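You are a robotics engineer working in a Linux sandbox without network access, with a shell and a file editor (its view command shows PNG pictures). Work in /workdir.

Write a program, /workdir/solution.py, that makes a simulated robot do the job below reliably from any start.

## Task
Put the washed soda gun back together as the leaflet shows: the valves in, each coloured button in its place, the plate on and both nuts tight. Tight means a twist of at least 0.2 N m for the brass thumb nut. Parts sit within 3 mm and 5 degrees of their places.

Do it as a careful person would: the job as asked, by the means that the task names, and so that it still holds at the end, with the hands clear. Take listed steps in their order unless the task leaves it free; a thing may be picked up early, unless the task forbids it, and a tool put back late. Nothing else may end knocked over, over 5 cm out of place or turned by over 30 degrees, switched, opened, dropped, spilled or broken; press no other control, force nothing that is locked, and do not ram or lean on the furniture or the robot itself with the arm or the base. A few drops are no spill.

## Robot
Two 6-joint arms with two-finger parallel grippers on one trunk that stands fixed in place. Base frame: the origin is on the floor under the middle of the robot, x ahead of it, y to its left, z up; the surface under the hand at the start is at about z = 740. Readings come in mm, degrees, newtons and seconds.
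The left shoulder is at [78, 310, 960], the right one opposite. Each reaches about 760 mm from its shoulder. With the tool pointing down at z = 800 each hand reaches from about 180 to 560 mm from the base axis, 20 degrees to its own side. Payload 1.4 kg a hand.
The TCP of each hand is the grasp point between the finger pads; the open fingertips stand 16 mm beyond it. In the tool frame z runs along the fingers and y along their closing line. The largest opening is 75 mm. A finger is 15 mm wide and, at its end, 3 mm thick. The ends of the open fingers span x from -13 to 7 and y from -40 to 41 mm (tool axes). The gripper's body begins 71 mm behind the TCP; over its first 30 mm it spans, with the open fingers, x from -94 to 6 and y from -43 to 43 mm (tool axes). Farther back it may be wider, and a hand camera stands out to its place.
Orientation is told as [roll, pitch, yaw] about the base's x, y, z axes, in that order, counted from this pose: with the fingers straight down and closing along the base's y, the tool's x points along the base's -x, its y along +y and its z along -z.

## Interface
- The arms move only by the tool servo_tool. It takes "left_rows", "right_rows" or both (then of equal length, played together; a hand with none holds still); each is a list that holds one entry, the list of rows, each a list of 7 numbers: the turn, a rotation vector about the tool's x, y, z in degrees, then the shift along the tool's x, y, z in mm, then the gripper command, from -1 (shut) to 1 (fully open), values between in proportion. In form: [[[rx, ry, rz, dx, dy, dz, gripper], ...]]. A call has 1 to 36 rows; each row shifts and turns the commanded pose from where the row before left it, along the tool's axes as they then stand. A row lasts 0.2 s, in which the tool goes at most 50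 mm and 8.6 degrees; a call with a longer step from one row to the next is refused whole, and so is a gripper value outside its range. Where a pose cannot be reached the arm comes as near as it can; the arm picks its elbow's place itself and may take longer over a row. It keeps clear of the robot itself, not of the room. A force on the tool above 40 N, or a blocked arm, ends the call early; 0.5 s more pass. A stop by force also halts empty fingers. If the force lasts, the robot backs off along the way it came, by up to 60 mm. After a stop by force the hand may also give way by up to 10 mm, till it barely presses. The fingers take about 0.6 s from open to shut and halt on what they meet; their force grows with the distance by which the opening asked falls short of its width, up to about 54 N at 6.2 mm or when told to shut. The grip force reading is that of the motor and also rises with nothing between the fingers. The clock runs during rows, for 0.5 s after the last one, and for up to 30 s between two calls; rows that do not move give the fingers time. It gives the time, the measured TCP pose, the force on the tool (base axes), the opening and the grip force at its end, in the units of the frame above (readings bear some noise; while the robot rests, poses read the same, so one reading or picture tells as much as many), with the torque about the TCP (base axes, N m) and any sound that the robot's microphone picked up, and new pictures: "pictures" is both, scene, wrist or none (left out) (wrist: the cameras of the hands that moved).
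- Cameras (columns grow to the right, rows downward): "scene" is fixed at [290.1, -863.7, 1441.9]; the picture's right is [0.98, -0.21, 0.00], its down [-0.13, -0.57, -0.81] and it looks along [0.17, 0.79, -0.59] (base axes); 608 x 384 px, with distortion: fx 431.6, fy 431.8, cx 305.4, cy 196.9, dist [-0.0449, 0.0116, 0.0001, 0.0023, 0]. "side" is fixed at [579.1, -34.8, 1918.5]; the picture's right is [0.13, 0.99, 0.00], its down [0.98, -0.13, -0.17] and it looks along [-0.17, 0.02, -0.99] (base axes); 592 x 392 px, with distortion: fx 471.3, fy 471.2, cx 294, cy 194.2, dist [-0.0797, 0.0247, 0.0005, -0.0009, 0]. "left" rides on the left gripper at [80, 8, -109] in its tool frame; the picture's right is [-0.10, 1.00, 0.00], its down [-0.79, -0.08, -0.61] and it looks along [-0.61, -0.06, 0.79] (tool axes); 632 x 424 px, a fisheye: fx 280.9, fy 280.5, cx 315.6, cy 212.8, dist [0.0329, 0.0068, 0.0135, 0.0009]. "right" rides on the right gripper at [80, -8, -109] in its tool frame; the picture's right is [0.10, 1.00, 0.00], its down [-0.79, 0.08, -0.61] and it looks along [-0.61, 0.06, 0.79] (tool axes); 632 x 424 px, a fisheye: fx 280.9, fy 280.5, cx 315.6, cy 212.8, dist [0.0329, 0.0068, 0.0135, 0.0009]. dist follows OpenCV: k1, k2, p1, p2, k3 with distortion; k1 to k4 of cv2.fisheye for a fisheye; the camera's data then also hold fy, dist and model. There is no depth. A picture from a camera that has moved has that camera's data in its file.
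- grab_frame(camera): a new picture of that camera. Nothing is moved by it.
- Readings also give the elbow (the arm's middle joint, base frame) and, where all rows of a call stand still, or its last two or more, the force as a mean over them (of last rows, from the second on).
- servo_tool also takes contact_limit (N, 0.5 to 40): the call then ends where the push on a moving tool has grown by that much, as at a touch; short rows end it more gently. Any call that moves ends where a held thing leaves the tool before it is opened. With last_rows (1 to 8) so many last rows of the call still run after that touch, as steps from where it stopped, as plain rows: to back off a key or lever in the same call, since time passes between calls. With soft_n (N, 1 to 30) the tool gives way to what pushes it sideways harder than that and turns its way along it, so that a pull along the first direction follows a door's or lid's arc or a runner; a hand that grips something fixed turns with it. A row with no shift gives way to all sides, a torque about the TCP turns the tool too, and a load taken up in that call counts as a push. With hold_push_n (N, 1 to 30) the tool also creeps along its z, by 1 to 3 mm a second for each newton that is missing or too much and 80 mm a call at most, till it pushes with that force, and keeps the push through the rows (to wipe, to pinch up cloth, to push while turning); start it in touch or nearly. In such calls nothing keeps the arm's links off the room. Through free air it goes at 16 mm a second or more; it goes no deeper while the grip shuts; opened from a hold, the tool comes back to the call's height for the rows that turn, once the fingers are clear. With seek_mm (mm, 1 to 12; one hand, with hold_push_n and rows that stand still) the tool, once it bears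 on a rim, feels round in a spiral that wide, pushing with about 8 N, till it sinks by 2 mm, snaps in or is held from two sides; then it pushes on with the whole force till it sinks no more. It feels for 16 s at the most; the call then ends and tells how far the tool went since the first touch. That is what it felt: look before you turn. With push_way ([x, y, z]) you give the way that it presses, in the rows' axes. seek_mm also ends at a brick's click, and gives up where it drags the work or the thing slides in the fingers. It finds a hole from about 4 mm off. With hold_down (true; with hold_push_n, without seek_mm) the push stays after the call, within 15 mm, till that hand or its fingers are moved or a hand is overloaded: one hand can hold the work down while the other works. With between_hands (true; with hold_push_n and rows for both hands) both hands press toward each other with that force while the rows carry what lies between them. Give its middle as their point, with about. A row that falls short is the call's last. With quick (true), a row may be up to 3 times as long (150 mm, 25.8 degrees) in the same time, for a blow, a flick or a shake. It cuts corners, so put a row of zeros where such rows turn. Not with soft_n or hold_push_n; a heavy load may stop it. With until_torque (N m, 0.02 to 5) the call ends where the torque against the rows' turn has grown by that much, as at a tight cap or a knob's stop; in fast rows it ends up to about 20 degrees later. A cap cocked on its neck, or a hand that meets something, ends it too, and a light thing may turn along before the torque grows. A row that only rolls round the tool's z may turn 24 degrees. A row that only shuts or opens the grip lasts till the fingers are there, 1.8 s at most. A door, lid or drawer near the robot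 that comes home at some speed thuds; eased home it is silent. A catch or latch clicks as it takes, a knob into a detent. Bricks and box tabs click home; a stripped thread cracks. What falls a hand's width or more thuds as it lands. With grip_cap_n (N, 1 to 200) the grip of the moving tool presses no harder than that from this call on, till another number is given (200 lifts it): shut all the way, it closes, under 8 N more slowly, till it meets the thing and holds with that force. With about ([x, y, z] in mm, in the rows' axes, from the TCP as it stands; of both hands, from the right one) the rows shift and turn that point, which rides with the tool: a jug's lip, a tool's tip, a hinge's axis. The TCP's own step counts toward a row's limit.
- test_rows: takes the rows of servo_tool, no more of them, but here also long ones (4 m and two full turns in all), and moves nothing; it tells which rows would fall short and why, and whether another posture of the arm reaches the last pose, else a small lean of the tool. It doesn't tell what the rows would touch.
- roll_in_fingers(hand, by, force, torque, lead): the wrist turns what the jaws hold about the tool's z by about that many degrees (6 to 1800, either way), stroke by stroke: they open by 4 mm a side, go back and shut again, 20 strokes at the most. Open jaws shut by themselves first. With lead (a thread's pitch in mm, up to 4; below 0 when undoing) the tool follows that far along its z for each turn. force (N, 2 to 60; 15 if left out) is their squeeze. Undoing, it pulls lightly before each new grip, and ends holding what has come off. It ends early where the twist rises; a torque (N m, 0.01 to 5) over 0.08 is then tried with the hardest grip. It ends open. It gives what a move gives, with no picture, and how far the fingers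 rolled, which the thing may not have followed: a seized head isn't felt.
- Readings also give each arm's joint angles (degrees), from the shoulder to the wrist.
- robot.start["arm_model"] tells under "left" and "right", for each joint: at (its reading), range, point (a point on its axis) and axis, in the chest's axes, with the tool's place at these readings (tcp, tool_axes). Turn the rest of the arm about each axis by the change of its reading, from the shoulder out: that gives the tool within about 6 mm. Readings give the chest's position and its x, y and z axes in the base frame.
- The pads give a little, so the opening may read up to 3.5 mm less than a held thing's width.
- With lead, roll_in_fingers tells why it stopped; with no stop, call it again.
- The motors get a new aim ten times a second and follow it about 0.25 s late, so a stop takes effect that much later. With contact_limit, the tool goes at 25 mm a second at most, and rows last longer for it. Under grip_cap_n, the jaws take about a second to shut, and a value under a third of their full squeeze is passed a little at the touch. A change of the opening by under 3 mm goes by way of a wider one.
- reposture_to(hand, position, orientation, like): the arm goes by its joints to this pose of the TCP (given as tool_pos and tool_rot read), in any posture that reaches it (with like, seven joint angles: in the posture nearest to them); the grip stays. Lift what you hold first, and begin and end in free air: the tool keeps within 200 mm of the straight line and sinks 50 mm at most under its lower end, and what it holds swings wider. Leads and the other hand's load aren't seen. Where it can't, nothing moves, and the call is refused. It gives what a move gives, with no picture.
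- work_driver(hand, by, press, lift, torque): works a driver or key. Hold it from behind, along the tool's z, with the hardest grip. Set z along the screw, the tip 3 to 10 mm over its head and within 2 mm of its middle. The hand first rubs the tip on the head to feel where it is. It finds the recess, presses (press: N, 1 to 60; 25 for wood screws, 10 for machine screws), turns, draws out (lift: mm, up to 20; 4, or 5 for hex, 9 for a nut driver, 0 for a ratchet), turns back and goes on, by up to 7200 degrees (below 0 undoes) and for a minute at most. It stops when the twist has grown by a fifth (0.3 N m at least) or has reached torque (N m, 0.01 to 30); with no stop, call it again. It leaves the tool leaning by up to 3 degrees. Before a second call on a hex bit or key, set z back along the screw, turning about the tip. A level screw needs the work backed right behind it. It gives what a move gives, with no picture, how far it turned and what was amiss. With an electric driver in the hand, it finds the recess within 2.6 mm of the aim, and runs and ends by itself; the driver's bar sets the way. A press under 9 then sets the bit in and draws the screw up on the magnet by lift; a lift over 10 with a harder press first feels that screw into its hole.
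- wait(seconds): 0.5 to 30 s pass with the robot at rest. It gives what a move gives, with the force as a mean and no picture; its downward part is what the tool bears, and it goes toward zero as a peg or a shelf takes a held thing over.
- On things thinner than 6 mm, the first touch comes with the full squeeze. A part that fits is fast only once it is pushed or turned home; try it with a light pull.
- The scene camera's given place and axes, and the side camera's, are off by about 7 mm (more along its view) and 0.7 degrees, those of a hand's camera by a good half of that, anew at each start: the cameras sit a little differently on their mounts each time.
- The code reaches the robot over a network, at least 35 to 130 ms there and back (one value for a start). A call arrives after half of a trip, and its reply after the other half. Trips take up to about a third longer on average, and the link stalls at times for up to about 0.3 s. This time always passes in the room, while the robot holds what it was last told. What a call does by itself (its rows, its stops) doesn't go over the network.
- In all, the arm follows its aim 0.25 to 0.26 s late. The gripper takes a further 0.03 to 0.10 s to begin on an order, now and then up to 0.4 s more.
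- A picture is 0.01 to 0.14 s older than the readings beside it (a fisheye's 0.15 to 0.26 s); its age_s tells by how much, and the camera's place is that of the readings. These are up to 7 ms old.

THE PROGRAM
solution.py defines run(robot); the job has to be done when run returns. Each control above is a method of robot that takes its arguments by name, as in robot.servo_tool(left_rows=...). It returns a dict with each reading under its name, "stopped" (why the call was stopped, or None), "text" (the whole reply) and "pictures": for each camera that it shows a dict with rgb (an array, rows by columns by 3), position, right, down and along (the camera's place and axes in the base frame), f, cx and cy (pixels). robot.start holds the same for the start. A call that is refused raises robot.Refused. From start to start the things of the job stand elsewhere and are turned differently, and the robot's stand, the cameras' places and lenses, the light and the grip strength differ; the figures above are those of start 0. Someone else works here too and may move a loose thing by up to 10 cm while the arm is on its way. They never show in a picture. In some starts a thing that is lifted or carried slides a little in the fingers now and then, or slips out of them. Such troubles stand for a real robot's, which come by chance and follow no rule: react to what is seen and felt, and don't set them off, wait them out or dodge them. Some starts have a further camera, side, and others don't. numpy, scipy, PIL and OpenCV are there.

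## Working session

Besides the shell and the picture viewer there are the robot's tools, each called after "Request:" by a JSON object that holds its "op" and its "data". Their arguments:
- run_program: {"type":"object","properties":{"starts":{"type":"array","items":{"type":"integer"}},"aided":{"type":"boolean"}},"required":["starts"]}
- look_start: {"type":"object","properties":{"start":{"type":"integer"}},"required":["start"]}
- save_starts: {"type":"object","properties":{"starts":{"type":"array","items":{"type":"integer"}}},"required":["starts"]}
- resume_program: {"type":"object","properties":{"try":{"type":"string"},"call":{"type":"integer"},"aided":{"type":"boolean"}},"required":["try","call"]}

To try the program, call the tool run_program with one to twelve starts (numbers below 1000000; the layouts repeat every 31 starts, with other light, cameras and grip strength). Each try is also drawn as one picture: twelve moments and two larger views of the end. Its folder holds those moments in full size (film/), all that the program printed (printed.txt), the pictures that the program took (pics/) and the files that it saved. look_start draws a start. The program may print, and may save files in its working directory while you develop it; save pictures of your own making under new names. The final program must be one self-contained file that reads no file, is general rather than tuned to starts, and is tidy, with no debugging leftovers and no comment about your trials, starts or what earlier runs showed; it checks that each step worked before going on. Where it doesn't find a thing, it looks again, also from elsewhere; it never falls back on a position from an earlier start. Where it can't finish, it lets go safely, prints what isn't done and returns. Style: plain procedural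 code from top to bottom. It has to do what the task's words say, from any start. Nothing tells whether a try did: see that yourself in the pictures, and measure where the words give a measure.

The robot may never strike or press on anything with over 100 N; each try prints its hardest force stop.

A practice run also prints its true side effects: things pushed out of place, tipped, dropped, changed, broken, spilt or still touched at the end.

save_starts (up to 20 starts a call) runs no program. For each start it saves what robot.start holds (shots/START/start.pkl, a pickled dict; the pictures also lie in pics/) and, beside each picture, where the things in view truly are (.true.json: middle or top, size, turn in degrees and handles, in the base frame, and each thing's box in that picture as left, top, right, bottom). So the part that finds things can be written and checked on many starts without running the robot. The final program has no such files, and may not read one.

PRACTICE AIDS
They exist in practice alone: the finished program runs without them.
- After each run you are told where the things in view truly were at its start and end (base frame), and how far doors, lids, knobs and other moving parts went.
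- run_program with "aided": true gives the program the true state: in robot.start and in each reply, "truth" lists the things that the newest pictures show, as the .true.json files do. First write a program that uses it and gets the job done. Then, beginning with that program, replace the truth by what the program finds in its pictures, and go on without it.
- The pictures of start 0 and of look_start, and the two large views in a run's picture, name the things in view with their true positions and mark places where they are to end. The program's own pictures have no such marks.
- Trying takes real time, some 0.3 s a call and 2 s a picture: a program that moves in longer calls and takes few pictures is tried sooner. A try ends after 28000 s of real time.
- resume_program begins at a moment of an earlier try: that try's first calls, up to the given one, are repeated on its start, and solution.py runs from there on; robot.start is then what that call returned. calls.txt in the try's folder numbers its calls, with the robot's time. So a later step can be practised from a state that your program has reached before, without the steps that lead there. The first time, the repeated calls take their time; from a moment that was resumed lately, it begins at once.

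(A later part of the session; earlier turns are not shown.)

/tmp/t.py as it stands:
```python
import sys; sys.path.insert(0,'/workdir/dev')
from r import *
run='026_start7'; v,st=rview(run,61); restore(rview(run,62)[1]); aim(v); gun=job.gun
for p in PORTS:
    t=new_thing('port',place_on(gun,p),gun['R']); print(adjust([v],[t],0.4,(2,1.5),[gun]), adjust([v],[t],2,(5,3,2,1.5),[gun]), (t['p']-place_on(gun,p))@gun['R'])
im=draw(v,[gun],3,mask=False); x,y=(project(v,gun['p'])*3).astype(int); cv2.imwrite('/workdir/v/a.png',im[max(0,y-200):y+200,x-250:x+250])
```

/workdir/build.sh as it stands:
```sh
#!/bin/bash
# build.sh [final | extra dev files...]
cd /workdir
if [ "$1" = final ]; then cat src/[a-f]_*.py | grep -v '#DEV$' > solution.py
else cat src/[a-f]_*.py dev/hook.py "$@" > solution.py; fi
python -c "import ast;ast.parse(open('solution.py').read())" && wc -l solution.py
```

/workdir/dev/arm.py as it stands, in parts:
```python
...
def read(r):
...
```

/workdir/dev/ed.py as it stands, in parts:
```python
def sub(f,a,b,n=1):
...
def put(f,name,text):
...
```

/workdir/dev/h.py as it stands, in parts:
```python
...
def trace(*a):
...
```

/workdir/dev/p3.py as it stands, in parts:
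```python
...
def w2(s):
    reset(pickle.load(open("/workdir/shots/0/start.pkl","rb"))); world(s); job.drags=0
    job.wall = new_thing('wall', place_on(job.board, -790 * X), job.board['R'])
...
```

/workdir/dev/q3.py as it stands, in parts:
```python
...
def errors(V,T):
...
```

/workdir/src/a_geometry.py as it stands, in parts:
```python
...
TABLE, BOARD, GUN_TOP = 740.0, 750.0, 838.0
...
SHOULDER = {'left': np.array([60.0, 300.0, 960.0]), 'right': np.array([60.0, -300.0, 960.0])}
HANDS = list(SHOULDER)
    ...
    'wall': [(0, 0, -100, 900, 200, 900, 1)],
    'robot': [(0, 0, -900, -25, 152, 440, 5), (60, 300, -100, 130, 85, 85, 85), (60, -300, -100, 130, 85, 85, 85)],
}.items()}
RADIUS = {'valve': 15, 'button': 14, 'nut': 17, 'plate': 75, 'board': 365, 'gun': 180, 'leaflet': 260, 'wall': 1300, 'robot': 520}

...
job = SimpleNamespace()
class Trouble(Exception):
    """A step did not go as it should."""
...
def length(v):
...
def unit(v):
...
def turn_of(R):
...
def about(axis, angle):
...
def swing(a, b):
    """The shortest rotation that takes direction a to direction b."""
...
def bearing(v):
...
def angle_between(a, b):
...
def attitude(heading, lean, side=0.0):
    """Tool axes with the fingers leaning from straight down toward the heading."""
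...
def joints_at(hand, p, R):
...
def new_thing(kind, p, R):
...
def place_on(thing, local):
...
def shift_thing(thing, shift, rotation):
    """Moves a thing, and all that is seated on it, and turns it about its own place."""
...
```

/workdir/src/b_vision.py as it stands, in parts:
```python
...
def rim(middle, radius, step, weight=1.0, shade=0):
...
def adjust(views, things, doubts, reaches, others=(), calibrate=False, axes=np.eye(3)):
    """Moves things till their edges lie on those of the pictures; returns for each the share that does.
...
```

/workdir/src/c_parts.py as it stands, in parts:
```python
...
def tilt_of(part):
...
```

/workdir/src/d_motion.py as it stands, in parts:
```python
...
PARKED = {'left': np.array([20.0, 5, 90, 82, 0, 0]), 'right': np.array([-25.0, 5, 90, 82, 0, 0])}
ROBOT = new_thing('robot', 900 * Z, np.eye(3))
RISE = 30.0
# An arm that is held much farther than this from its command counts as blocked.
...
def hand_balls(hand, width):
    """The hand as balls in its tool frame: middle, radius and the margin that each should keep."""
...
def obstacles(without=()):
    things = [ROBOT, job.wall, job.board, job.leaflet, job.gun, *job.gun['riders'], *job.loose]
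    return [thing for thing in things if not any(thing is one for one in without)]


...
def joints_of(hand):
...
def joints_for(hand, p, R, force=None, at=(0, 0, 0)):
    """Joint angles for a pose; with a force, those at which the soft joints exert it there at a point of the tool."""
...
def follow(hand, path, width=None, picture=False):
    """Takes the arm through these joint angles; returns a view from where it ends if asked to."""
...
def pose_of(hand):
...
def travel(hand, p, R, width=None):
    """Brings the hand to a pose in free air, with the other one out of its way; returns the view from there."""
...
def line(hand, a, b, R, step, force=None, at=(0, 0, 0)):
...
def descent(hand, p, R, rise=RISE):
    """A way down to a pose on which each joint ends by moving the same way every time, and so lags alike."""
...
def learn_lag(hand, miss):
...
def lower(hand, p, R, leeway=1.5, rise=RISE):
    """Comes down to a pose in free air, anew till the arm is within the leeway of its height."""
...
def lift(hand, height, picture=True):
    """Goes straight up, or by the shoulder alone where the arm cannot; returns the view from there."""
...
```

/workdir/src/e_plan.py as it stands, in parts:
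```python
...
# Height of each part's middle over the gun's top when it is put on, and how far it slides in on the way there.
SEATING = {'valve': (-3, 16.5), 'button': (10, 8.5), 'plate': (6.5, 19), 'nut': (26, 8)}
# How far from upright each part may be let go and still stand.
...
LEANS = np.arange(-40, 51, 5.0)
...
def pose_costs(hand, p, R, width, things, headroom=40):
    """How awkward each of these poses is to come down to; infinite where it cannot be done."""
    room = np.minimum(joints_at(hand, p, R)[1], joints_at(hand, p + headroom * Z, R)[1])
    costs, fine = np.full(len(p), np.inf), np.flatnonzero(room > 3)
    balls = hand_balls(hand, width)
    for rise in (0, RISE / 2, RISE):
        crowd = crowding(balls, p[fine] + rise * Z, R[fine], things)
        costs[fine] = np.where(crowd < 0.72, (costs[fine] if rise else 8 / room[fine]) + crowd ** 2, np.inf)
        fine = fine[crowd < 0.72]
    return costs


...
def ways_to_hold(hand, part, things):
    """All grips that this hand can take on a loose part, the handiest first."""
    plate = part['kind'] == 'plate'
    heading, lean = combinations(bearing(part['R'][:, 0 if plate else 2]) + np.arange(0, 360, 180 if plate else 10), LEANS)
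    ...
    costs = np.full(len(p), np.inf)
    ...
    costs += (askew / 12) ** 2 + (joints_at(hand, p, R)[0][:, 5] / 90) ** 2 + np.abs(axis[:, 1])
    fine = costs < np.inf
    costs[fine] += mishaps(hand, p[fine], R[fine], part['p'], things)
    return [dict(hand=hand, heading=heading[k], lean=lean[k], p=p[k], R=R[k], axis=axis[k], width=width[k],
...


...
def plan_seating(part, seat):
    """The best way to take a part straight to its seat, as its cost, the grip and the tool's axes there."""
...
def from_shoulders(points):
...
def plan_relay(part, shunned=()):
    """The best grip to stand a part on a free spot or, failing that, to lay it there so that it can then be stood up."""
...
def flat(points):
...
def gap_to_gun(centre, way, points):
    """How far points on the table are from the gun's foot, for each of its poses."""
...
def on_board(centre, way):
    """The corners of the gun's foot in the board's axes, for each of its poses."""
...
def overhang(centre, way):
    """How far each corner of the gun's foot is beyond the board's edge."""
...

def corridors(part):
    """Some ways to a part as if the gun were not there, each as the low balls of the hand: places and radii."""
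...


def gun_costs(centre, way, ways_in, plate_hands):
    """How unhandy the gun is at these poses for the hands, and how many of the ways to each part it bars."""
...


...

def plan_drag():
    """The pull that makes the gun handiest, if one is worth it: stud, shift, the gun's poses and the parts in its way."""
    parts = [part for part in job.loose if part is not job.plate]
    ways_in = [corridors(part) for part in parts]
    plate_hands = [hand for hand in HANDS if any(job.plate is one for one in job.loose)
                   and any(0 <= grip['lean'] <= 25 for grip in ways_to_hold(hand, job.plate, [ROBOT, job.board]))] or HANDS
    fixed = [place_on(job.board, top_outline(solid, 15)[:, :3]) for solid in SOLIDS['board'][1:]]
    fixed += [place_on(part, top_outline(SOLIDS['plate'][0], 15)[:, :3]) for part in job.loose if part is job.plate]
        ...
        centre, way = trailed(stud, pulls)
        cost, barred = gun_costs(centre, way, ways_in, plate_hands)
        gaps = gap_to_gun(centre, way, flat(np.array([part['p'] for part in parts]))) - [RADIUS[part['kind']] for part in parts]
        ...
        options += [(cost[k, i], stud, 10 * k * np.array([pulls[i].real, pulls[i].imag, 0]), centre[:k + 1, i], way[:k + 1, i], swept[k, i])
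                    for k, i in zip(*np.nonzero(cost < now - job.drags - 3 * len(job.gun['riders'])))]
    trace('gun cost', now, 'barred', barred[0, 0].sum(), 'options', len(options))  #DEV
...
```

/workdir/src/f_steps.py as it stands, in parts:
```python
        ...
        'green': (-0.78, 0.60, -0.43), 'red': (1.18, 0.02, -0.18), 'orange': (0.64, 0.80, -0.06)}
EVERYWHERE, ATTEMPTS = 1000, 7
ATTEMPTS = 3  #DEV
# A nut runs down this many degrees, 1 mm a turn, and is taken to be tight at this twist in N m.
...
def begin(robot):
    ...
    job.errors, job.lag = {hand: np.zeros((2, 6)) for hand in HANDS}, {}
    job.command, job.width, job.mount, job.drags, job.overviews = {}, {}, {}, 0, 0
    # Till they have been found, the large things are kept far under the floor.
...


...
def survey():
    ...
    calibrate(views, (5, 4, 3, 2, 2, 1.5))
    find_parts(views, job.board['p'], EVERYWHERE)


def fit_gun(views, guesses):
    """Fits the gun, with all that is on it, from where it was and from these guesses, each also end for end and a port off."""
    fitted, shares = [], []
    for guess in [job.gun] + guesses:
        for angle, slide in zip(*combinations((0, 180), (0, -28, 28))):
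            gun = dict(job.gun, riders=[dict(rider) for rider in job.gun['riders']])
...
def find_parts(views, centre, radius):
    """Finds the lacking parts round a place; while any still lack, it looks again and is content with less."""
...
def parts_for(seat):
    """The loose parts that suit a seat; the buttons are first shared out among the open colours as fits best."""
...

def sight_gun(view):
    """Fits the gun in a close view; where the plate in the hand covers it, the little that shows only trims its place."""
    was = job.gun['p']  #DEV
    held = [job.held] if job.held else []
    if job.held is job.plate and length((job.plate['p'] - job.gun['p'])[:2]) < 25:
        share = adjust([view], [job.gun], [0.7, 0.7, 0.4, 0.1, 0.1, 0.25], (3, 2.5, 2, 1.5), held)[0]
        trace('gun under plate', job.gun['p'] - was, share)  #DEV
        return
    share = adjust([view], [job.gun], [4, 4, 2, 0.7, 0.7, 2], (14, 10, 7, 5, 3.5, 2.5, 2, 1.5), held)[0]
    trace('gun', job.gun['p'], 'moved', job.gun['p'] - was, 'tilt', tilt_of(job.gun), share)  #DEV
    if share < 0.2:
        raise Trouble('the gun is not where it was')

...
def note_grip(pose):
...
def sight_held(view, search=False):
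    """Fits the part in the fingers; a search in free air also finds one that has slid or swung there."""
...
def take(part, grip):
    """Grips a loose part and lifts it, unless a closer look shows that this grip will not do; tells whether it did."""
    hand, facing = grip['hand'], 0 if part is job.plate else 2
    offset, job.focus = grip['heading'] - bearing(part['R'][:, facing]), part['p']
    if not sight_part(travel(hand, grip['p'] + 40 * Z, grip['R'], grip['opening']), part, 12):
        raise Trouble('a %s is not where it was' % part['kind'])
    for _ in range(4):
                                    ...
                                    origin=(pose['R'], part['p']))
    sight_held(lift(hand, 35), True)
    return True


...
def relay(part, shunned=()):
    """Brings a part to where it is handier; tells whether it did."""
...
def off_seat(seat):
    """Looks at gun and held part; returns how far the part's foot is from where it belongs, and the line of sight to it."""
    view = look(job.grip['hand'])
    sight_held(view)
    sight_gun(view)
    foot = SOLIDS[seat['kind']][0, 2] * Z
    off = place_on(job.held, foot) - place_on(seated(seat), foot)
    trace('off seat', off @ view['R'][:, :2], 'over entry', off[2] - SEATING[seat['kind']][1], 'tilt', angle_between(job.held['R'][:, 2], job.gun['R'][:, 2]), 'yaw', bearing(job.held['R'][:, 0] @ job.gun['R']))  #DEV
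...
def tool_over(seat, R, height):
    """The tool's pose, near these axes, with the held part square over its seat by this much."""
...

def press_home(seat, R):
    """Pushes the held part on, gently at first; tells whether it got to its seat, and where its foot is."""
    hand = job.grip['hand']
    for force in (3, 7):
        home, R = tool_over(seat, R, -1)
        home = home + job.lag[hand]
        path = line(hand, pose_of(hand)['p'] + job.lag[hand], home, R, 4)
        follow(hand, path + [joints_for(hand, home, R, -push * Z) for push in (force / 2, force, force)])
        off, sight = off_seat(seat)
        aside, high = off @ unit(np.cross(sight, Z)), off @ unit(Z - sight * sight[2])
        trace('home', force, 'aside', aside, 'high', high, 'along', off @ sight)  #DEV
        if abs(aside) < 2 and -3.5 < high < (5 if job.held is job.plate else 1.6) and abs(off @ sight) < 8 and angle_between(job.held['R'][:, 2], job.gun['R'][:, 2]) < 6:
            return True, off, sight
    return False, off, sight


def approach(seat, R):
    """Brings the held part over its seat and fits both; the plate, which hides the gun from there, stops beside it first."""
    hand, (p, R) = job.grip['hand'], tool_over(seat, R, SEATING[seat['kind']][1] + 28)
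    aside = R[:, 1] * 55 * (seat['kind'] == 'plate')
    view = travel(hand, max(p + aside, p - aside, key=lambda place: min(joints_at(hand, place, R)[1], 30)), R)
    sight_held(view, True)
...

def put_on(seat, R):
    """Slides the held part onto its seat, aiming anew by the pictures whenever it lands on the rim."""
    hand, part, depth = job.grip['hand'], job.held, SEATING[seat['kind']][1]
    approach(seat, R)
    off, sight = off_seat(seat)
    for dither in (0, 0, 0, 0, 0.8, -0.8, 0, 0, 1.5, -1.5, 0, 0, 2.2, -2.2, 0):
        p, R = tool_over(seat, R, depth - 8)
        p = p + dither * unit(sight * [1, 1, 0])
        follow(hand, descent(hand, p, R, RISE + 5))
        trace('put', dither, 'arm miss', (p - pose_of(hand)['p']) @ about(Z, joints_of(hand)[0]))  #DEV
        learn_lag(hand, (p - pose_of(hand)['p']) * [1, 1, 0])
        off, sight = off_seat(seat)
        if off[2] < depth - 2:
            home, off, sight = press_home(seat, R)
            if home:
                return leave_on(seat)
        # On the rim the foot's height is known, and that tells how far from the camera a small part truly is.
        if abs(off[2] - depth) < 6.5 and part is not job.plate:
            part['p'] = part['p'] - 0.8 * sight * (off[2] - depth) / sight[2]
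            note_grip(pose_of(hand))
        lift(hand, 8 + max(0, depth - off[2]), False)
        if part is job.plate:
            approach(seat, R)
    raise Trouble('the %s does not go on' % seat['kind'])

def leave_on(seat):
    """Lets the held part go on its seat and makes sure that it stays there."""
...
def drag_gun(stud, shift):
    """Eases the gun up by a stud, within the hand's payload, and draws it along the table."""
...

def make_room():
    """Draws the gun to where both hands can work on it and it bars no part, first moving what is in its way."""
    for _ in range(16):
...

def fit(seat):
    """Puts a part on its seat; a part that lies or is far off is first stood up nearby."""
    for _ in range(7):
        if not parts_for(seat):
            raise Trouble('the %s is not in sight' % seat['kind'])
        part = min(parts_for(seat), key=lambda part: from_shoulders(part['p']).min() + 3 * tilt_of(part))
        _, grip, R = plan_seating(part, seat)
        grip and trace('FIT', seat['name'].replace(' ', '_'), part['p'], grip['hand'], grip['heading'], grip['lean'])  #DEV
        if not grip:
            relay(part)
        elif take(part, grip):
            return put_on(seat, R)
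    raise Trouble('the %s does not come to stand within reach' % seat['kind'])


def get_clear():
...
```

```bash
cd /workdir; cp -r src src_031; cd dev; cat > /tmp/e1.py <<'EOF'
from ed import *
# --- 1: ways to the plate, per hand
put('e','corridors','''
def corridors(part, hands, leans=LEANS):
    """Some ways to a part as if the gun were not there, each as the low balls of the hand: places and radii."""
    things = obstacles([part, job.gun, *job.gun['riders']])
    grips, found = [grip for hand in hands for grip in ways_to_hold(hand, part, things) if grip['lean'] in leans], []
    for grip in grips[::len(grips) // 12 + 1]:
        balls = hand_balls(grip['hand'], grip['opening'])[::-1]
        balls = np.vstack([balls[:13], balls[13::6]])
        low = place_on(grip, balls[:, :3])[:, 2] - balls[:, 3] < GUN_TOP + 25
        found.append((flat(place_on(grip, balls[low, :3])), balls[low, 3]))
    return found


def bars(centre, way, ways_in):
    """Tells for each of the gun's poses whether there are ways to a part and it bars them all."""
    barred = np.full(centre.shape, bool(ways_in))
    for places, radii in ways_in:
        barred &= (gap_to_gun(centre, way, places) - radii).min(-1) < 10
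    return barred
''')
put('e','gun_costs','''
def gun_costs(centre, way, ways_to_plate):
    """How unhandy the gun is at these poses: for both hands, and for one of those that can bring the plate."""
    reach = np.array([np.abs(centre - flat(SHOULDER[hand])) for hand in HANDS])
    over, for_plate = np.stack([centre.real, centre.imag, np.full(centre.shape, GUN_TOP + 75)], -1), -np.inf
    for hand, ways_in in ways_to_plate.items():
        room = np.max([joints_at(hand, over, attitude(np.angle(way, deg=True) + flip, 15))[1] for flip in (0, 180)], axis=0)
        for_plate = np.maximum(for_plate, np.minimum(room, 15) - 20 * bars(centre, way, ways_in))
    cost = np.maximum(reach.min(0) - 470, 0) / 8 + np.maximum(reach.max(0) - 500, 0) / 25 + np.maximum(420 - centre.real, 0) / 10
    cost += 0.5 * (overhang(centre, way).max(-1) > 10) + 9 * (on_board(centre, way).imag.min(-1) < -150)
    return cost + (15 - for_plate) / 2
''')
sub('e','''def plan_drag():
    """The pull that makes the gun handiest, if one is worth it: stud, shift, the gun's poses and the parts in its way."""
    parts = [part for part in job.loose if part is not job.plate]
    ways_in = [corridors(part) for part in parts]
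    plate_hands = [hand for hand in HANDS if any(job.plate is one for one in job.loose)
                   and any(0 <= grip['lean'] <= 25 for grip in ways_to_hold(hand, job.plate, [ROBOT, job.board]))] or HANDS
''','''def plan_drag(least_gain):
    """The pull that makes the gun handiest, if one gains enough: stud, shift, the gun's poses and the parts in its way."""
    parts = [part for part in job.loose if part is not job.plate]
    ways_in = [corridors(part, HANDS) for part in parts]
    ways_to_plate = {hand: corridors(part, [hand], range(26)) for hand in HANDS for part in job.loose if part is job.plate}
    ways_to_plate = {hand: ways for hand, ways in ways_to_plate.items() if ways} or dict.fromkeys(HANDS, [])
''')
sub('e',"cost, barred = gun_costs(centre, way, ways_in, plate_hands)","cost, barred = gun_costs(centre, way, ways_to_plate), np.stack([bars(centre, way, ways) for ways in ways_in], -1)")
sub('e',"cost < now - job.drags - 3 * len(job.gun['riders'])","cost < now - least_gain")
put('f','make_room','''
def make_room(urgency):
    """Draws the gun to where both hands can work on it and it bars no part, first moving what is in its way."""
    for _ in range(16):
        level = overhang(flat(job.gun['p']), flat(job.gun['R'][:, 0])).max() < 0
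        job.gun['rest'] = (GUN_TOP, Z) if level else (job.gun['p'][2], job.gun['R'][:, 2])
        plan = plan_drag((job.drags + 3 * len(job.gun['riders'])) / urgency ** 2)
        if not plan:
            return
        stud, shift, poses, in_the_way = plan
        if all(relay(part, poses) for part in in_the_way):
            job.drags += 1
            drag_gun(stud, shift)
''')
sub('f',"                make_room()\n","                make_room(max(1, troubles.count(name)))\n")
# --- 2: stand, memory of failed grips
sub('d',"ROBOT = new_thing('robot', 900 * Z, np.eye(3))\n","")
sub('d',"things = [ROBOT, job.wall","things = [job.stand, job.wall")
sub('a',"    'robot': [(0, 0, -900, -25, 152, 440, 5)","    'stand': [(0, 0, -900, -25, 156, 440, 5)")
sub('a',"'robot': 520","'stand': 520")
sub('f',"job.command, job.width, job.mount, job.drags, job.overviews = {}, {}, {}, 0, 0","job.command, job.width, job.mount, job.failed_grips, job.drags, job.overviews = {}, {}, {}, [], 0, 0\n    job.stand = new_thing('stand', 900 * Z, np.eye(3))")
sub('f','''    find_parts(views, job.board['p'], EVERYWHERE)


def fit_gun''','''    find_parts(views, job.board['p'], EVERYWHERE)
    job.stand['p'][0] = max(job.errors[hand][1, 0] for hand in HANDS)
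    for hand in HANDS:
        job.errors[hand][1, 2] -= DROOP
    shift_thing(job.gun, -DROOP * Z, np.eye(3))


def fit_gun''')
sub('f',"EVERYWHERE, ATTEMPTS = 1000, 7\n","# Down at their work the arms hang this much lower than the views from above make out.\nDROOP = 1.4\nEVERYWHERE, ATTEMPTS = 1000, 7\n")
sub('e','''    fine = costs < np.inf
    costs[fine] += mishaps''','''    for failed in job.failed_grips:
        if failed['hand'] == hand and length(place_on(failed, failed['middle']) - part['p']) < 20:
            costs += 6 * np.exp(-(length(turn_of(R @ failed['R'].T)) / 30) ** 2)
    fine = costs < np.inf
    costs[fine] += mishaps''')
sub('f','''    offset, job.focus = grip['heading'] - bearing(part['R'][:, facing]), part['p']
''','''    offset, job.focus = grip['heading'] - bearing(part['R'][:, facing]), part['p']
    job.failed_grips.append(grip)
''')
sub('f','''    sight_held(lift(hand, 35), True)
    return True''','''    sight_held(lift(hand, 35), True)
    job.failed_grips.pop()
    return True''')
# --- 3: straight elbow
sub('e',"(costs[fine] if rise else 8 / room[fine])","(costs[fine] if rise else (14 / room[fine]) ** 2)")
put('f','fit','''
def fit(seat):
    """Puts a part on its seat; a part that lies or is far off is first stood up nearby."""
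    for attempt in range(7):
        if not parts_for(seat):
            raise Trouble('the %s is not in sight' % seat['kind'])
        part = min(parts_for(seat), key=lambda part: from_shoulders(part['p']).min() + 3 * tilt_of(part))
        _, grip, R = plan_seating(part, seat)
        grip and trace('FIT', seat['name'].replace(' ', '_'), part['p'], grip['hand'], grip['heading'], grip['lean'], grip['cost'])  #DEV
        if not grip or attempt < 2 and grip['cost'] > 5 and (plan_relay(part) or grip)['cost'] < grip['cost'] - 4:
            relay(part)
        elif take(part, grip):
            return put_on(seat, R)
    raise Trouble('the %s does not come to stand within reach' % seat['kind'])
''')
# --- 4, 5, 6, 7
sub('e',"SEATING = {'valve': (-3, 16.5), 'button': (10, 8.5),","SEATING = {'valve': (-3.7, 17.2), 'button': (9.2, 9.3),")
put('f','sight_gun','''
def sight_gun(view):
    """Fits the gun in a close view, starting from the height and tilt at which it rests."""
    was = job.gun['p']  #DEV
    height, up = job.gun['rest']
    shift_thing(job.gun, (height - job.gun['p'][2]) * Z, swing(job.gun['R'][:, 2], up))
    share = adjust([view], [job.gun], [4, 4, 1, 0.2, 0.2, 2], (14, 10, 7, 5, 3.5, 2.5, 2, 1.5), [job.held] if job.held else [])[0]
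    trace('gun', job.gun['p'], 'moved', job.gun['p'] - was, 'tilt', tilt_of(job.gun), share)  #DEV
    if share < 0.2:
        raise Trouble('the gun is not where it was')
''')
sub('f','''    sight_held(view)
    sight_gun(view)
    foot''','''    sight_held(view)
    if job.held is not job.plate:
        sight_gun(view)
    foot''')
put('f','press_home','''
def press_home(seat, R):
    """Pushes the held part on, gently at first; tells whether it got to its seat, and where its foot is.

    A valve that is gripped low is stopped short by the fingertips, and drops the rest of the way when it is let go.
    """
    hand = job.grip['hand']
    for force in (3, 7):
        home, R = tool_over(seat, R, -1)
        home = home + job.lag[hand]
        path = line(hand, pose_of(hand)['p'] + job.lag[hand], home, R, 4)
        follow(hand, path + [joints_for(hand, home, R, -push * Z) for push in (force / 2, force, force)])
        off, sight = off_seat(seat)
        aside, high = off @ unit(np.cross(sight, Z)), off @ unit(Z - sight * sight[2])
        trace('home', force, 'aside', aside, 'high', high, 'along', off @ sight)  #DEV
        short = 5 if job.held is job.plate else 6 if seat['kind'] == 'valve' and force > 3 else 1.8
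        upright = angle_between(job.held['R'][:, 2], job.gun['R'][:, 2]) < 6
        if upright and abs(aside) < 2 and -3.5 < high < short and abs(off @ sight) < 8:
            return True, off
    return False, off
''')
put('f','approach','''
def approach(seat, R, side):
    """Brings the held part over its seat and fits both; the plate, which hides the gun from there, stops beside it first."""
    hand, (p, R) = job.grip['hand'], tool_over(seat, R, SEATING[seat['kind']][1] + 28)
    aside = R[:, 1] * 55 * side * (seat['kind'] == 'plate')
    view = travel(hand, max(p + aside, p - aside, key=lambda place: min(joints_at(hand, place, R)[1], 20)), R)
    sight_held(view, True)
    sight_gun(view)
    lower(hand, *tool_over(seat, R, SEATING[seat['kind']][1] + 8), 4)
    off_seat(seat)
''')
put('f','put_on','''
def put_on(seat, R):
    """Slides the held part onto its seat, aiming anew by the pictures whenever it lands on the rim."""
    hand, part, depth = job.grip['hand'], job.held, SEATING[seat['kind']][1]
    for attempt, dither in enumerate((0, 0, 0, 1.2, -1.2, 0, 2.2, -2.2, 0, 1.2, -1.2, 0, 2.8, -2.8, 0)):
        if attempt == 0 or part is job.plate:
            approach(seat, R, (-1) ** attempt)
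        p, R = tool_over(seat, R, depth - 8)
        p = p + dither * unit(R[:, 0] * [1, 1, 0])
        follow(hand, descent(hand, p, R, RISE + 5))
        trace('put', dither, 'arm miss', (p - pose_of(hand)['p']) @ about(Z, joints_of(hand)[0]))  #DEV
        learn_lag(hand, (p - pose_of(hand)['p']) * [1, 1, 0])
        off, sight = off_seat(seat)
        if off[2] < depth - 2:
            home, off = press_home(seat, R)
            if home:
                return leave_on(seat)
        # On the rim the foot's height is known, and that tells how far from the camera a small part truly is.
        if abs(off[2] - depth) < 4.5 and part is not job.plate:
            part['p'] = part['p'] - 0.8 * sight * (off[2] - depth) / sight[2]
            note_grip(pose_of(hand))
        lift(hand, 8 + max(0, depth - off[2]), False)
    raise Trouble('the %s does not go on' % seat['kind'])
''')
EOF
python /tmp/e1.py; grep -n "ROBOT\|'robot'\|plan_drag()" *.py ../src/*.py | head -20; cat h.py p2.py | head -80
```

```text
mock.py:24:    w2(int(sys.argv[1])); stud,shift,poses,_=plan_drag(); _, hand, (heading, lean) = grips_on_stud(stud, shift)
o3.py:9:            for name,things in (('all',obstacles([part])),('norobot',obstacles([part,ROBOT])),('noboard',obstacles([part,job.board])),('nogun',obstacles([part,job.gun]))):
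p2.py:22:        d=plan_drag()
p3.py:18:        d=plan_drag()
u1.py:7:sub('a',"""    'robot': [""","""    'wall': [(0, 0, -100, 900, 200, 900, 1)],
u1.py:8:    'robot': [""")
u1.py:9:sub('a',"'leaflet': 260, 'robot': 520}","'leaflet': 260, 'wall': 1300, 'robot': 520}")
u1.py:24:sub('d',"things = [ROBOT, job.board, job.leaflet,","things = [ROBOT, job.wall, job.board, job.leaflet,")
u1.py:78:sub('e',"def plan_drag(insist=False):","def plan_drag():")
../src/a_geometry.py:60:    'robot': [(0, 0, -900, -25, 152, 440, 5), (60, 300, -100, 130, 85, 85, 85), (60, -300, -100, 130, 85, 85, 85)],
../src/a_geometry.py:62:RADIUS = {'valve': 15, 'button': 14, 'nut': 17, 'plate': 75, 'board': 365, 'gun': 180, 'leaflet': 260, 'wall': 1300, 'robot': 520}
../src/d_motion.py:9:ROBOT = new_thing('robot', 900 * Z, np.eye(3))
../src/d_motion.py:28:    things = [ROBOT, job.wall, job.board, job.leaflet, job.gun, *job.gun['riders'], *job.loose]
../src/e_plan.py:256:def plan_drag():
../src/e_plan.py:261:                   and any(0 <= grip['lean'] <= 25 for grip in ways_to_hold(hand, job.plate, [ROBOT, job.board]))] or HANDS
../src/f_steps.py:571:        plan = plan_drag()
import os, sys, glob, pickle, json, time; sys.path.insert(0,'/workdir/dev'); sys.path.insert(0,'/workdir')
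for f in sorted(glob.glob('/workdir/src/[a-f]_*.py')): exec(compile(open(f).read(),f,'exec'))
from mont import mont
import t as tt
np.set_printoptions(precision=2,suppress=True,linewidth=170)
cv2.setNumThreads(1)
def reset(start):
    job.errors={h:np.zeros((2,6)) for h in HANDS}; job.mount={}
    for h in HANDS:
        pic=start['pictures'][h]; p,R=arm_pose(read_joints(start,h)); p=p+SHOULDER[h]
        job.mount[h]=dict(p=(pic['position']-p)@R,R=R.T@turn(turn_of(np.array([pic['right'],pic['down'],pic['along']]).T)))
def load(s):
    D=tt.data(s); reset(D[0][1]); V=[]
    for h,r,p in D:
        v=new_view(h,r); v['tag']=r.get('tag'); v['width']-=2*(v['width']<1); V.append(v)
    return V
def draw(v,things,scale=2,others=(),mask=True):
    im=cv2.resize(v['rgb'][...,::-1],None,fx=scale,fy=scale,interpolation=cv2.INTER_CUBIC)
    B=[o for t in [*things,*others] for o in [t]+t['riders'] if o['kind'] in SOLIDS]
    for t in things:
        rows=edges_of(t,v)
        if t['kind']!='fingers': rows=rows[in_sight(v,open_area(v,2),rows[:,:3],B)]
        if not len(rows): continue
        for u in project(v,rows[:,:3]):
            x,y=np.rint((u+.5)*scale-.5).astype(int)
            if 0<=x<im.shape[1] and 0<=y<im.shape[0]: im[y:y+1+(scale<3),x:x+1+(scale<3)]=(0,255,0) if t['kind']!='button' else (255,0,255)
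    if mask: cv2.drawContours(im,cv2.findContours(cv2.resize(open_area(v),None,fx=scale,fy=scale,interpolation=0),1,1)[0],-1,(0,0,255),1)
    return im
def fingers_in(v): return new_thing('fingers',v['eye'],v['R'])
def kind_of(t): return 'valve' if 'valve' in t['name'] else 'nut' if 'nut' in t['name'] else 'button' if 'gun button' in t['name'] else 'plate' if 'plate' in t['name'] else 'gun' if 'body' in t['name'] else None
def booted(s):
    D=tt.data(s); (board,plate,gun,shift),job.offsets,job.mount,V=pickle.load(open('/tmp/boot%d.pkl'%s,'rb'))
    for v,(h,r,p) in zip(V,D): v['rgb']=p['rgb']; v['level']=new_view(h,r)['level']
    T=tt.truth(s); tp=[t for t in T if 'plate' in t['name']][0]
    R=about(Z,(bearing(plate['R'][:,0])-tp['yaw']+90)%180-90)
    parts=[dict(t,kind=kind_of(t),p=(np.array(t['centre'])-np.r_[tp['centre'][:2],761.5])@R.T+plate['p']) for t in T if kind_of(t) in RIMS]
    return V,board,plate,gun,parts
VERB='-v' in sys.argv
def trace(*a):
    if VERB: print('   ',*[round(float(x),2) if isinstance(x,(float,np.floating)) else x for x in a])
def true_near(*a): return None
from h import *
def world(s):
    T=tt.truth(s); pl=[t for t in T if 'plate' in t['name']][0]; y=pl['yaw']; y=y if y<0 else y-180; R=about(Z,y)
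    job.plate=new_thing('plate',np.r_[pl['centre'][:2],761.5],R); job.board=new_thing('board',job.plate['p']+R@[150,70,-11.5],R)
    g=[t for t in T if 'body' in t['name']][0]; job.gun=new_thing('gun',np.r_[g['centre'][:2],837]+about(Z,g['yaw'])@[-26,0,0],about(Z,g['yaw']))
    job.leaflet=new_thing('leaflet',place_on(job.board,[330,265,122]),R@about(X,61)); job.loose=[job.plate]; rng=np.random.default_rng(s)
    for t in T:
        k=kind_of(t)
        if k in RIMS:
            p=np.array(t['centre'],float); ax=about(Z,rng.uniform(0,360))@about(Y,t['tilt'])@Z
            job.loose.append(part_at(k,p,ax,750 if t['foot_top_z'][0]>748 else 740))
def apply(part,way):
    grip,R,laid=way; up=tilt_of(laid)<30
    trace('relay',part['kind'],part['p'].round(),'t',round(tilt_of(part)),grip['hand'],grip['heading']%360,grip['lean'],'->',laid['p'].round(),round(tilt_of(laid)))
    if part is job.plate: part.update(p=laid['p'],R=about(Z,bearing(R[:,0])))
    else: part.update(part_at(part['kind'],laid['p'],Z if up else about(Z,bearing(laid['R'][:,2]))@about(Y,LYING_TILT[part['kind']])@Z,ground_at(laid['p'])))
    return up
if __name__=='__main__':
  for s in [int(a) for a in sys.argv[1:] if a!='-v'] or range(31):
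    world(s); t0=time.time(); relays=0; drags=[]; fails=[]; leans=[]
    for k in range(4):
        d=plan_drag()
        if not d: break
        stud,shift,poses,blockers=d
        for part in blockers:
            for i in range(2):
                w=plan_relay(part,poses); relays+=1
                if not w: fails.append(('blocker',part['kind'],part['p'].round())); break
                if apply(part,w): break
        job.gun=poses[0]; job.gun['p'][2]=837; drags.append((stud,int(length(shift)),len(blockers)))
    for kind,seats in (('valve',PORTS),('button',PORTS),('plate',[0*X]),('nut',STUDS)):
        for loc in seats:
            seat=seat_of(kind,loc); C=[p for p in job.loose if p['kind']==kind]
            if not C: continue
            part=min(C,key=lambda p:from_shoulders(p['p']).min()+3*tilt_of(p))
            for i in range(4):
                cost,grip,R=plan_seating(part,seat)
                if grip: leans.append('%s%d'%(grip['hand'][0],grip['lean'])+('!%d'%cost if cost>6 else '')); break
                w=plan_relay(part); relays+=1Traceback (most recent call last):
  File "/tmp/e1.py", line 1, in <module>
    from ed import *
ModuleNotFoundError: No module named 'ed'
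```

```bash
cd /workdir/dev; python - <<'EOF'
s=open('/tmp/e1.py').read()
s=s.replace("""            return True, off
    return False, off
""","""            return True, off[2]
    return False, off[2]
""").replace("tells whether it got to its seat, and where its foot is.","tells whether it got to its seat, and how high over that it is.")
s=s.replace("""        if off[2] < depth - 2:
            home, off = press_home(seat, R)
            if home:
                return leave_on(seat)
""","""        home, high = press_home(seat, R) if off[2] < depth - 2 else (False, off[2])
        if home:
            return leave_on(seat)
""").replace("if abs(off[2] - depth) < 4.5 and part is not job.plate:","if abs(off[2] - depth) < 4.5 and high > off[2] - 2 and part is not job.plate:").replace("8 + max(0, depth - off[2])","8 + max(0, depth - high)")
open('/tmp/e1.py','w').write(s)
EOF
PYTHONPATH=. python /tmp/e1.py && sed -i 's/d=plan_drag()/d=plan_drag(job.drags)/; s/job.drags=0$/job.drags=0; job.failed_grips=[]; job.stand=new_thing("stand",900*Z,np.eye(3))/' p3.py && sed -i 's/plan_drag()/plan_drag(0)/' mock.py && (python p3.py $(seq 0 2 30) > /tmp/pa.txt 2>&1 & python p3.py $(seq 1 2 30) > /tmp/pb.txt 2>&1; wait; cat /tmp/pa.txt /tmp/pb.txt | sort -n)
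```

```text
0 16s drags [(1, 100, 3), (0, 20, 0)] gun [420.  67.] -121 relays 5 l10 r20 l15 l15 l20 r15 l25 l15 l15 r25 r20 r15 l10 l25 l15 
1 10s drags [(0, 120, 2)] gun [471. -71.] 72 relays 3 r15 r15 r15 l30!6 l30 r20 r10 l25 r15 r25 r15 l30!6 r30 r15 r20 
2 11s drags [(1, 140, 3), (0, 20, 0)] gun [437. 104.] -122 relays 3 l10 l15 l25 l25 l25 l30 l20 l25 l10 l30 r30 r20 l5 l15 l10 
3 17s drags [(1, 190, 4)] gun [447.  47.] -154 relays 8 l15 l20 l15 l15 l30 l10 r25 r20 r15 r30 r25 r15 l15 r30!14 r15 
4 9s drags [(1, 220, 3)] gun [419.  -8.] -159 relays 4 r15 l15 l15 l15 l15 r15 r15 r10 r15 r15 l20 r25 l15 FAIL ('button', [707.0, -93.0, 748.0], 180, 0)
5 12s drags [(1, 120, 1)] gun [454. -76.] -123 relays 3 r15 r15 l30 l25 l25 l25 r15 r15 r10 r15 r15 r10 r20 r20 l30 
6 8s drags [(1, 190, 1)] gun [432.  17.] 170 relays 2 l20 l15 l25 l30 l30 l10 r15 r15 r15 r20 r20 r20 l15 r25 l10 
7 10s drags [(0, 180, 3)] gun [442. -72.] 28 relays 3 l20 l20 r15 l25 l25 r10 r15 r15 l25 r15 r15 r25 r10 r20 
8 16s drags [(1, 140, 2)] gun [449. -53.] -127 relays 4 l25 l25 l25 r15 l20 l25 r15 r15 r15 r15 r20 l20 r30 r20 r15 
9 17s drags [(1, 190, 5)] gun [428.  32.] -134 relays 5 l15 l15 r15 r25 l15 r15 l15 l15 r15 r20 r15 r15 r25 r30 r15 
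10 20s drags [(0, 130, 4)] gun [439.  24.] 7 relays 6 l10 l15 l20 r15 l20 l30 r15 l15 r25 r15 r25 r30 l15 r15 r30 
11 14s drags [(0, 180, 3)] gun [412.  27.] 46 relays 3 l10 l10 l20 l15 r15 l20 l10 r15 r20 l15 r15 r20 l10 r15 r25 
12 15s drags [(0, 140, 3)] gun [426. -12.] 10 relays 3 l15 r15 r20 l15 l20 l20 r10 r20 r15 r10 l15 r15 l15 r10 r25 
13 30s drags [(1, 199, 3)] gun [ 458. -199.] -113 relays 12 r20 r10 r10 r10 r10 r10 r15 r10 r10 r20 r10 r10 r20 r15 r10 
14 15s drags [(1, 120, 2)] gun [426.  38.] -116 relays 2 l15 l15 l15 l15 l15 l20 l15 l15 l15 r20 r15 r15 l10 l20 r15 
15 11s drags [(1, 140, 3)] gun [449. -53.] -127 relays 3 l25 r15 r15 l20 l20 l20 r15 r15 l25 r15 r20 r30 r30 l25 r15 
16 14s drags [(1, 110, 0)] gun [425.  66.] -118 relays 0 l10 l15 l15 l20 l10 l10 r25 l15 l15 r25 r20 r15 r25 l30 l15 
17 11s drags [(1, 100, 0)] gun [ 445. -121.] -110 relays 3 r15 r10 r10 l25 r30 r30 r15 r10 r15 r20 r10 r10 r15 r15 r10 
18 12s drags [(1, 70, 2)] gun [444. -29.] -120 relays 2 r20 r15 l25 l25 l25 l25 r20 r15 r-20 r15 r15 r25 r15 l20 r15 
19 19s drags [(0, 80, 2), (0, 240, 5), (0, 170, 1)] gun [425. -29.] 3 relays 8 r10 l15 r15 l15 l20 l25 l15 r15 r15 l15 r15 l20 l20 r10 r20 
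20 12s drags [(0, 150, 5)] gun [419.  -8.] 52 relays 6 l15 l15 r15 l25 l30 l30!13 r10 r15 r15 l15 r15 l15 l-5!11 r15 l15 
21 16s drags [(1, 140, 4)] gun [ 492. -128.] -127 relays 12 r15 r15 r15 r15 r15 r15 r15 r15 r15 r20 r30 r20 r20 FAIL ('valve', [677.0, 72.0, 746.0], 83, 71) ('nut', [724.0, -44.0, 751.0], 0, 0)
22 13s drags [(1, 120, 4)] gun [414. -61.] -141 relays 4 r15 l20 r10 l15 l20 l20 r-5 r10 l20 r15 r10 r10 r5 r15 r25 
23 12s drags [(0, 190, 2)] gun [424. -13.] 82 relays 2 r10 l15 l15 l20 l15 l15 l-20!6 r15 l15 r15 r15 r15 r25 r15 r20 
24 20s drags [(0, 170, 3)] gun [430.  34.] -10 relays 5 l10 l15 l15 r30 l30 l30!16 r15 r20 l15 r15 r20 l15 l15 r15 r25 
25 13s drags [(0, 240, 2), (0, 40, 0)] gun [420. -29.] 0 relays 6 l15 l15 l20 l15 l20 l20 l15 r15 r15 r10 r20 r30 l20 r10 r20 
26 11s drags [(1, 100, 1)] gun [442.  32.] -121 relays 8 l15 l15 l15 l20 r20 l15 l15 r20 r15 r25 r25 l15 l-5!7 r30 r15 
27 20s drags [(0, 180, 3), (0, 20, 0)] gun [ 456. -181.] 51 relays 6 r30 r10 r10 r10 r10 r10 r10 r10 r10 r10 r15 r10 r15 r15 FAIL ('valve', [638.0, 87.0, 746.0], 83, 145)
28 20s drags [(0, 40, 0)] gun [460.  50.] -81 relays 2 l15 l15 l20 l20 r30 r20 l15 l20 l20 r25 r20 l30 l15 r30 r20 
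29 18s drags [(1, 199, 3), (0, 20, 0)] gun [438. -36.] 138 relays 4 l25 r15 l15 l25 l20 l15 r20 l20 l15 l25 l20 l15 l20 l30 l30 
30 18s drags [(1, 130, 4)] gun [474. -58.] -176 relays 4 l30 l30 r20 l30 l25 l20 l30 r15 r15 r20 r15 r15 r30 r25 l30!10 
```

```bash
cd /workdir/dev; python - <<'EOF'
from ed import *
sub('f',"flat(job.gun['R'][:, 0])).max() < 0\n","flat(job.gun['R'][:, 0])).max() < 0 and tilt_of(job.gun) < 3\n")
EOF
cd ..; ./build.sh; python -m pyflakes solution.py 2>/dev/null | head
```

```text
2013 solution.py
```

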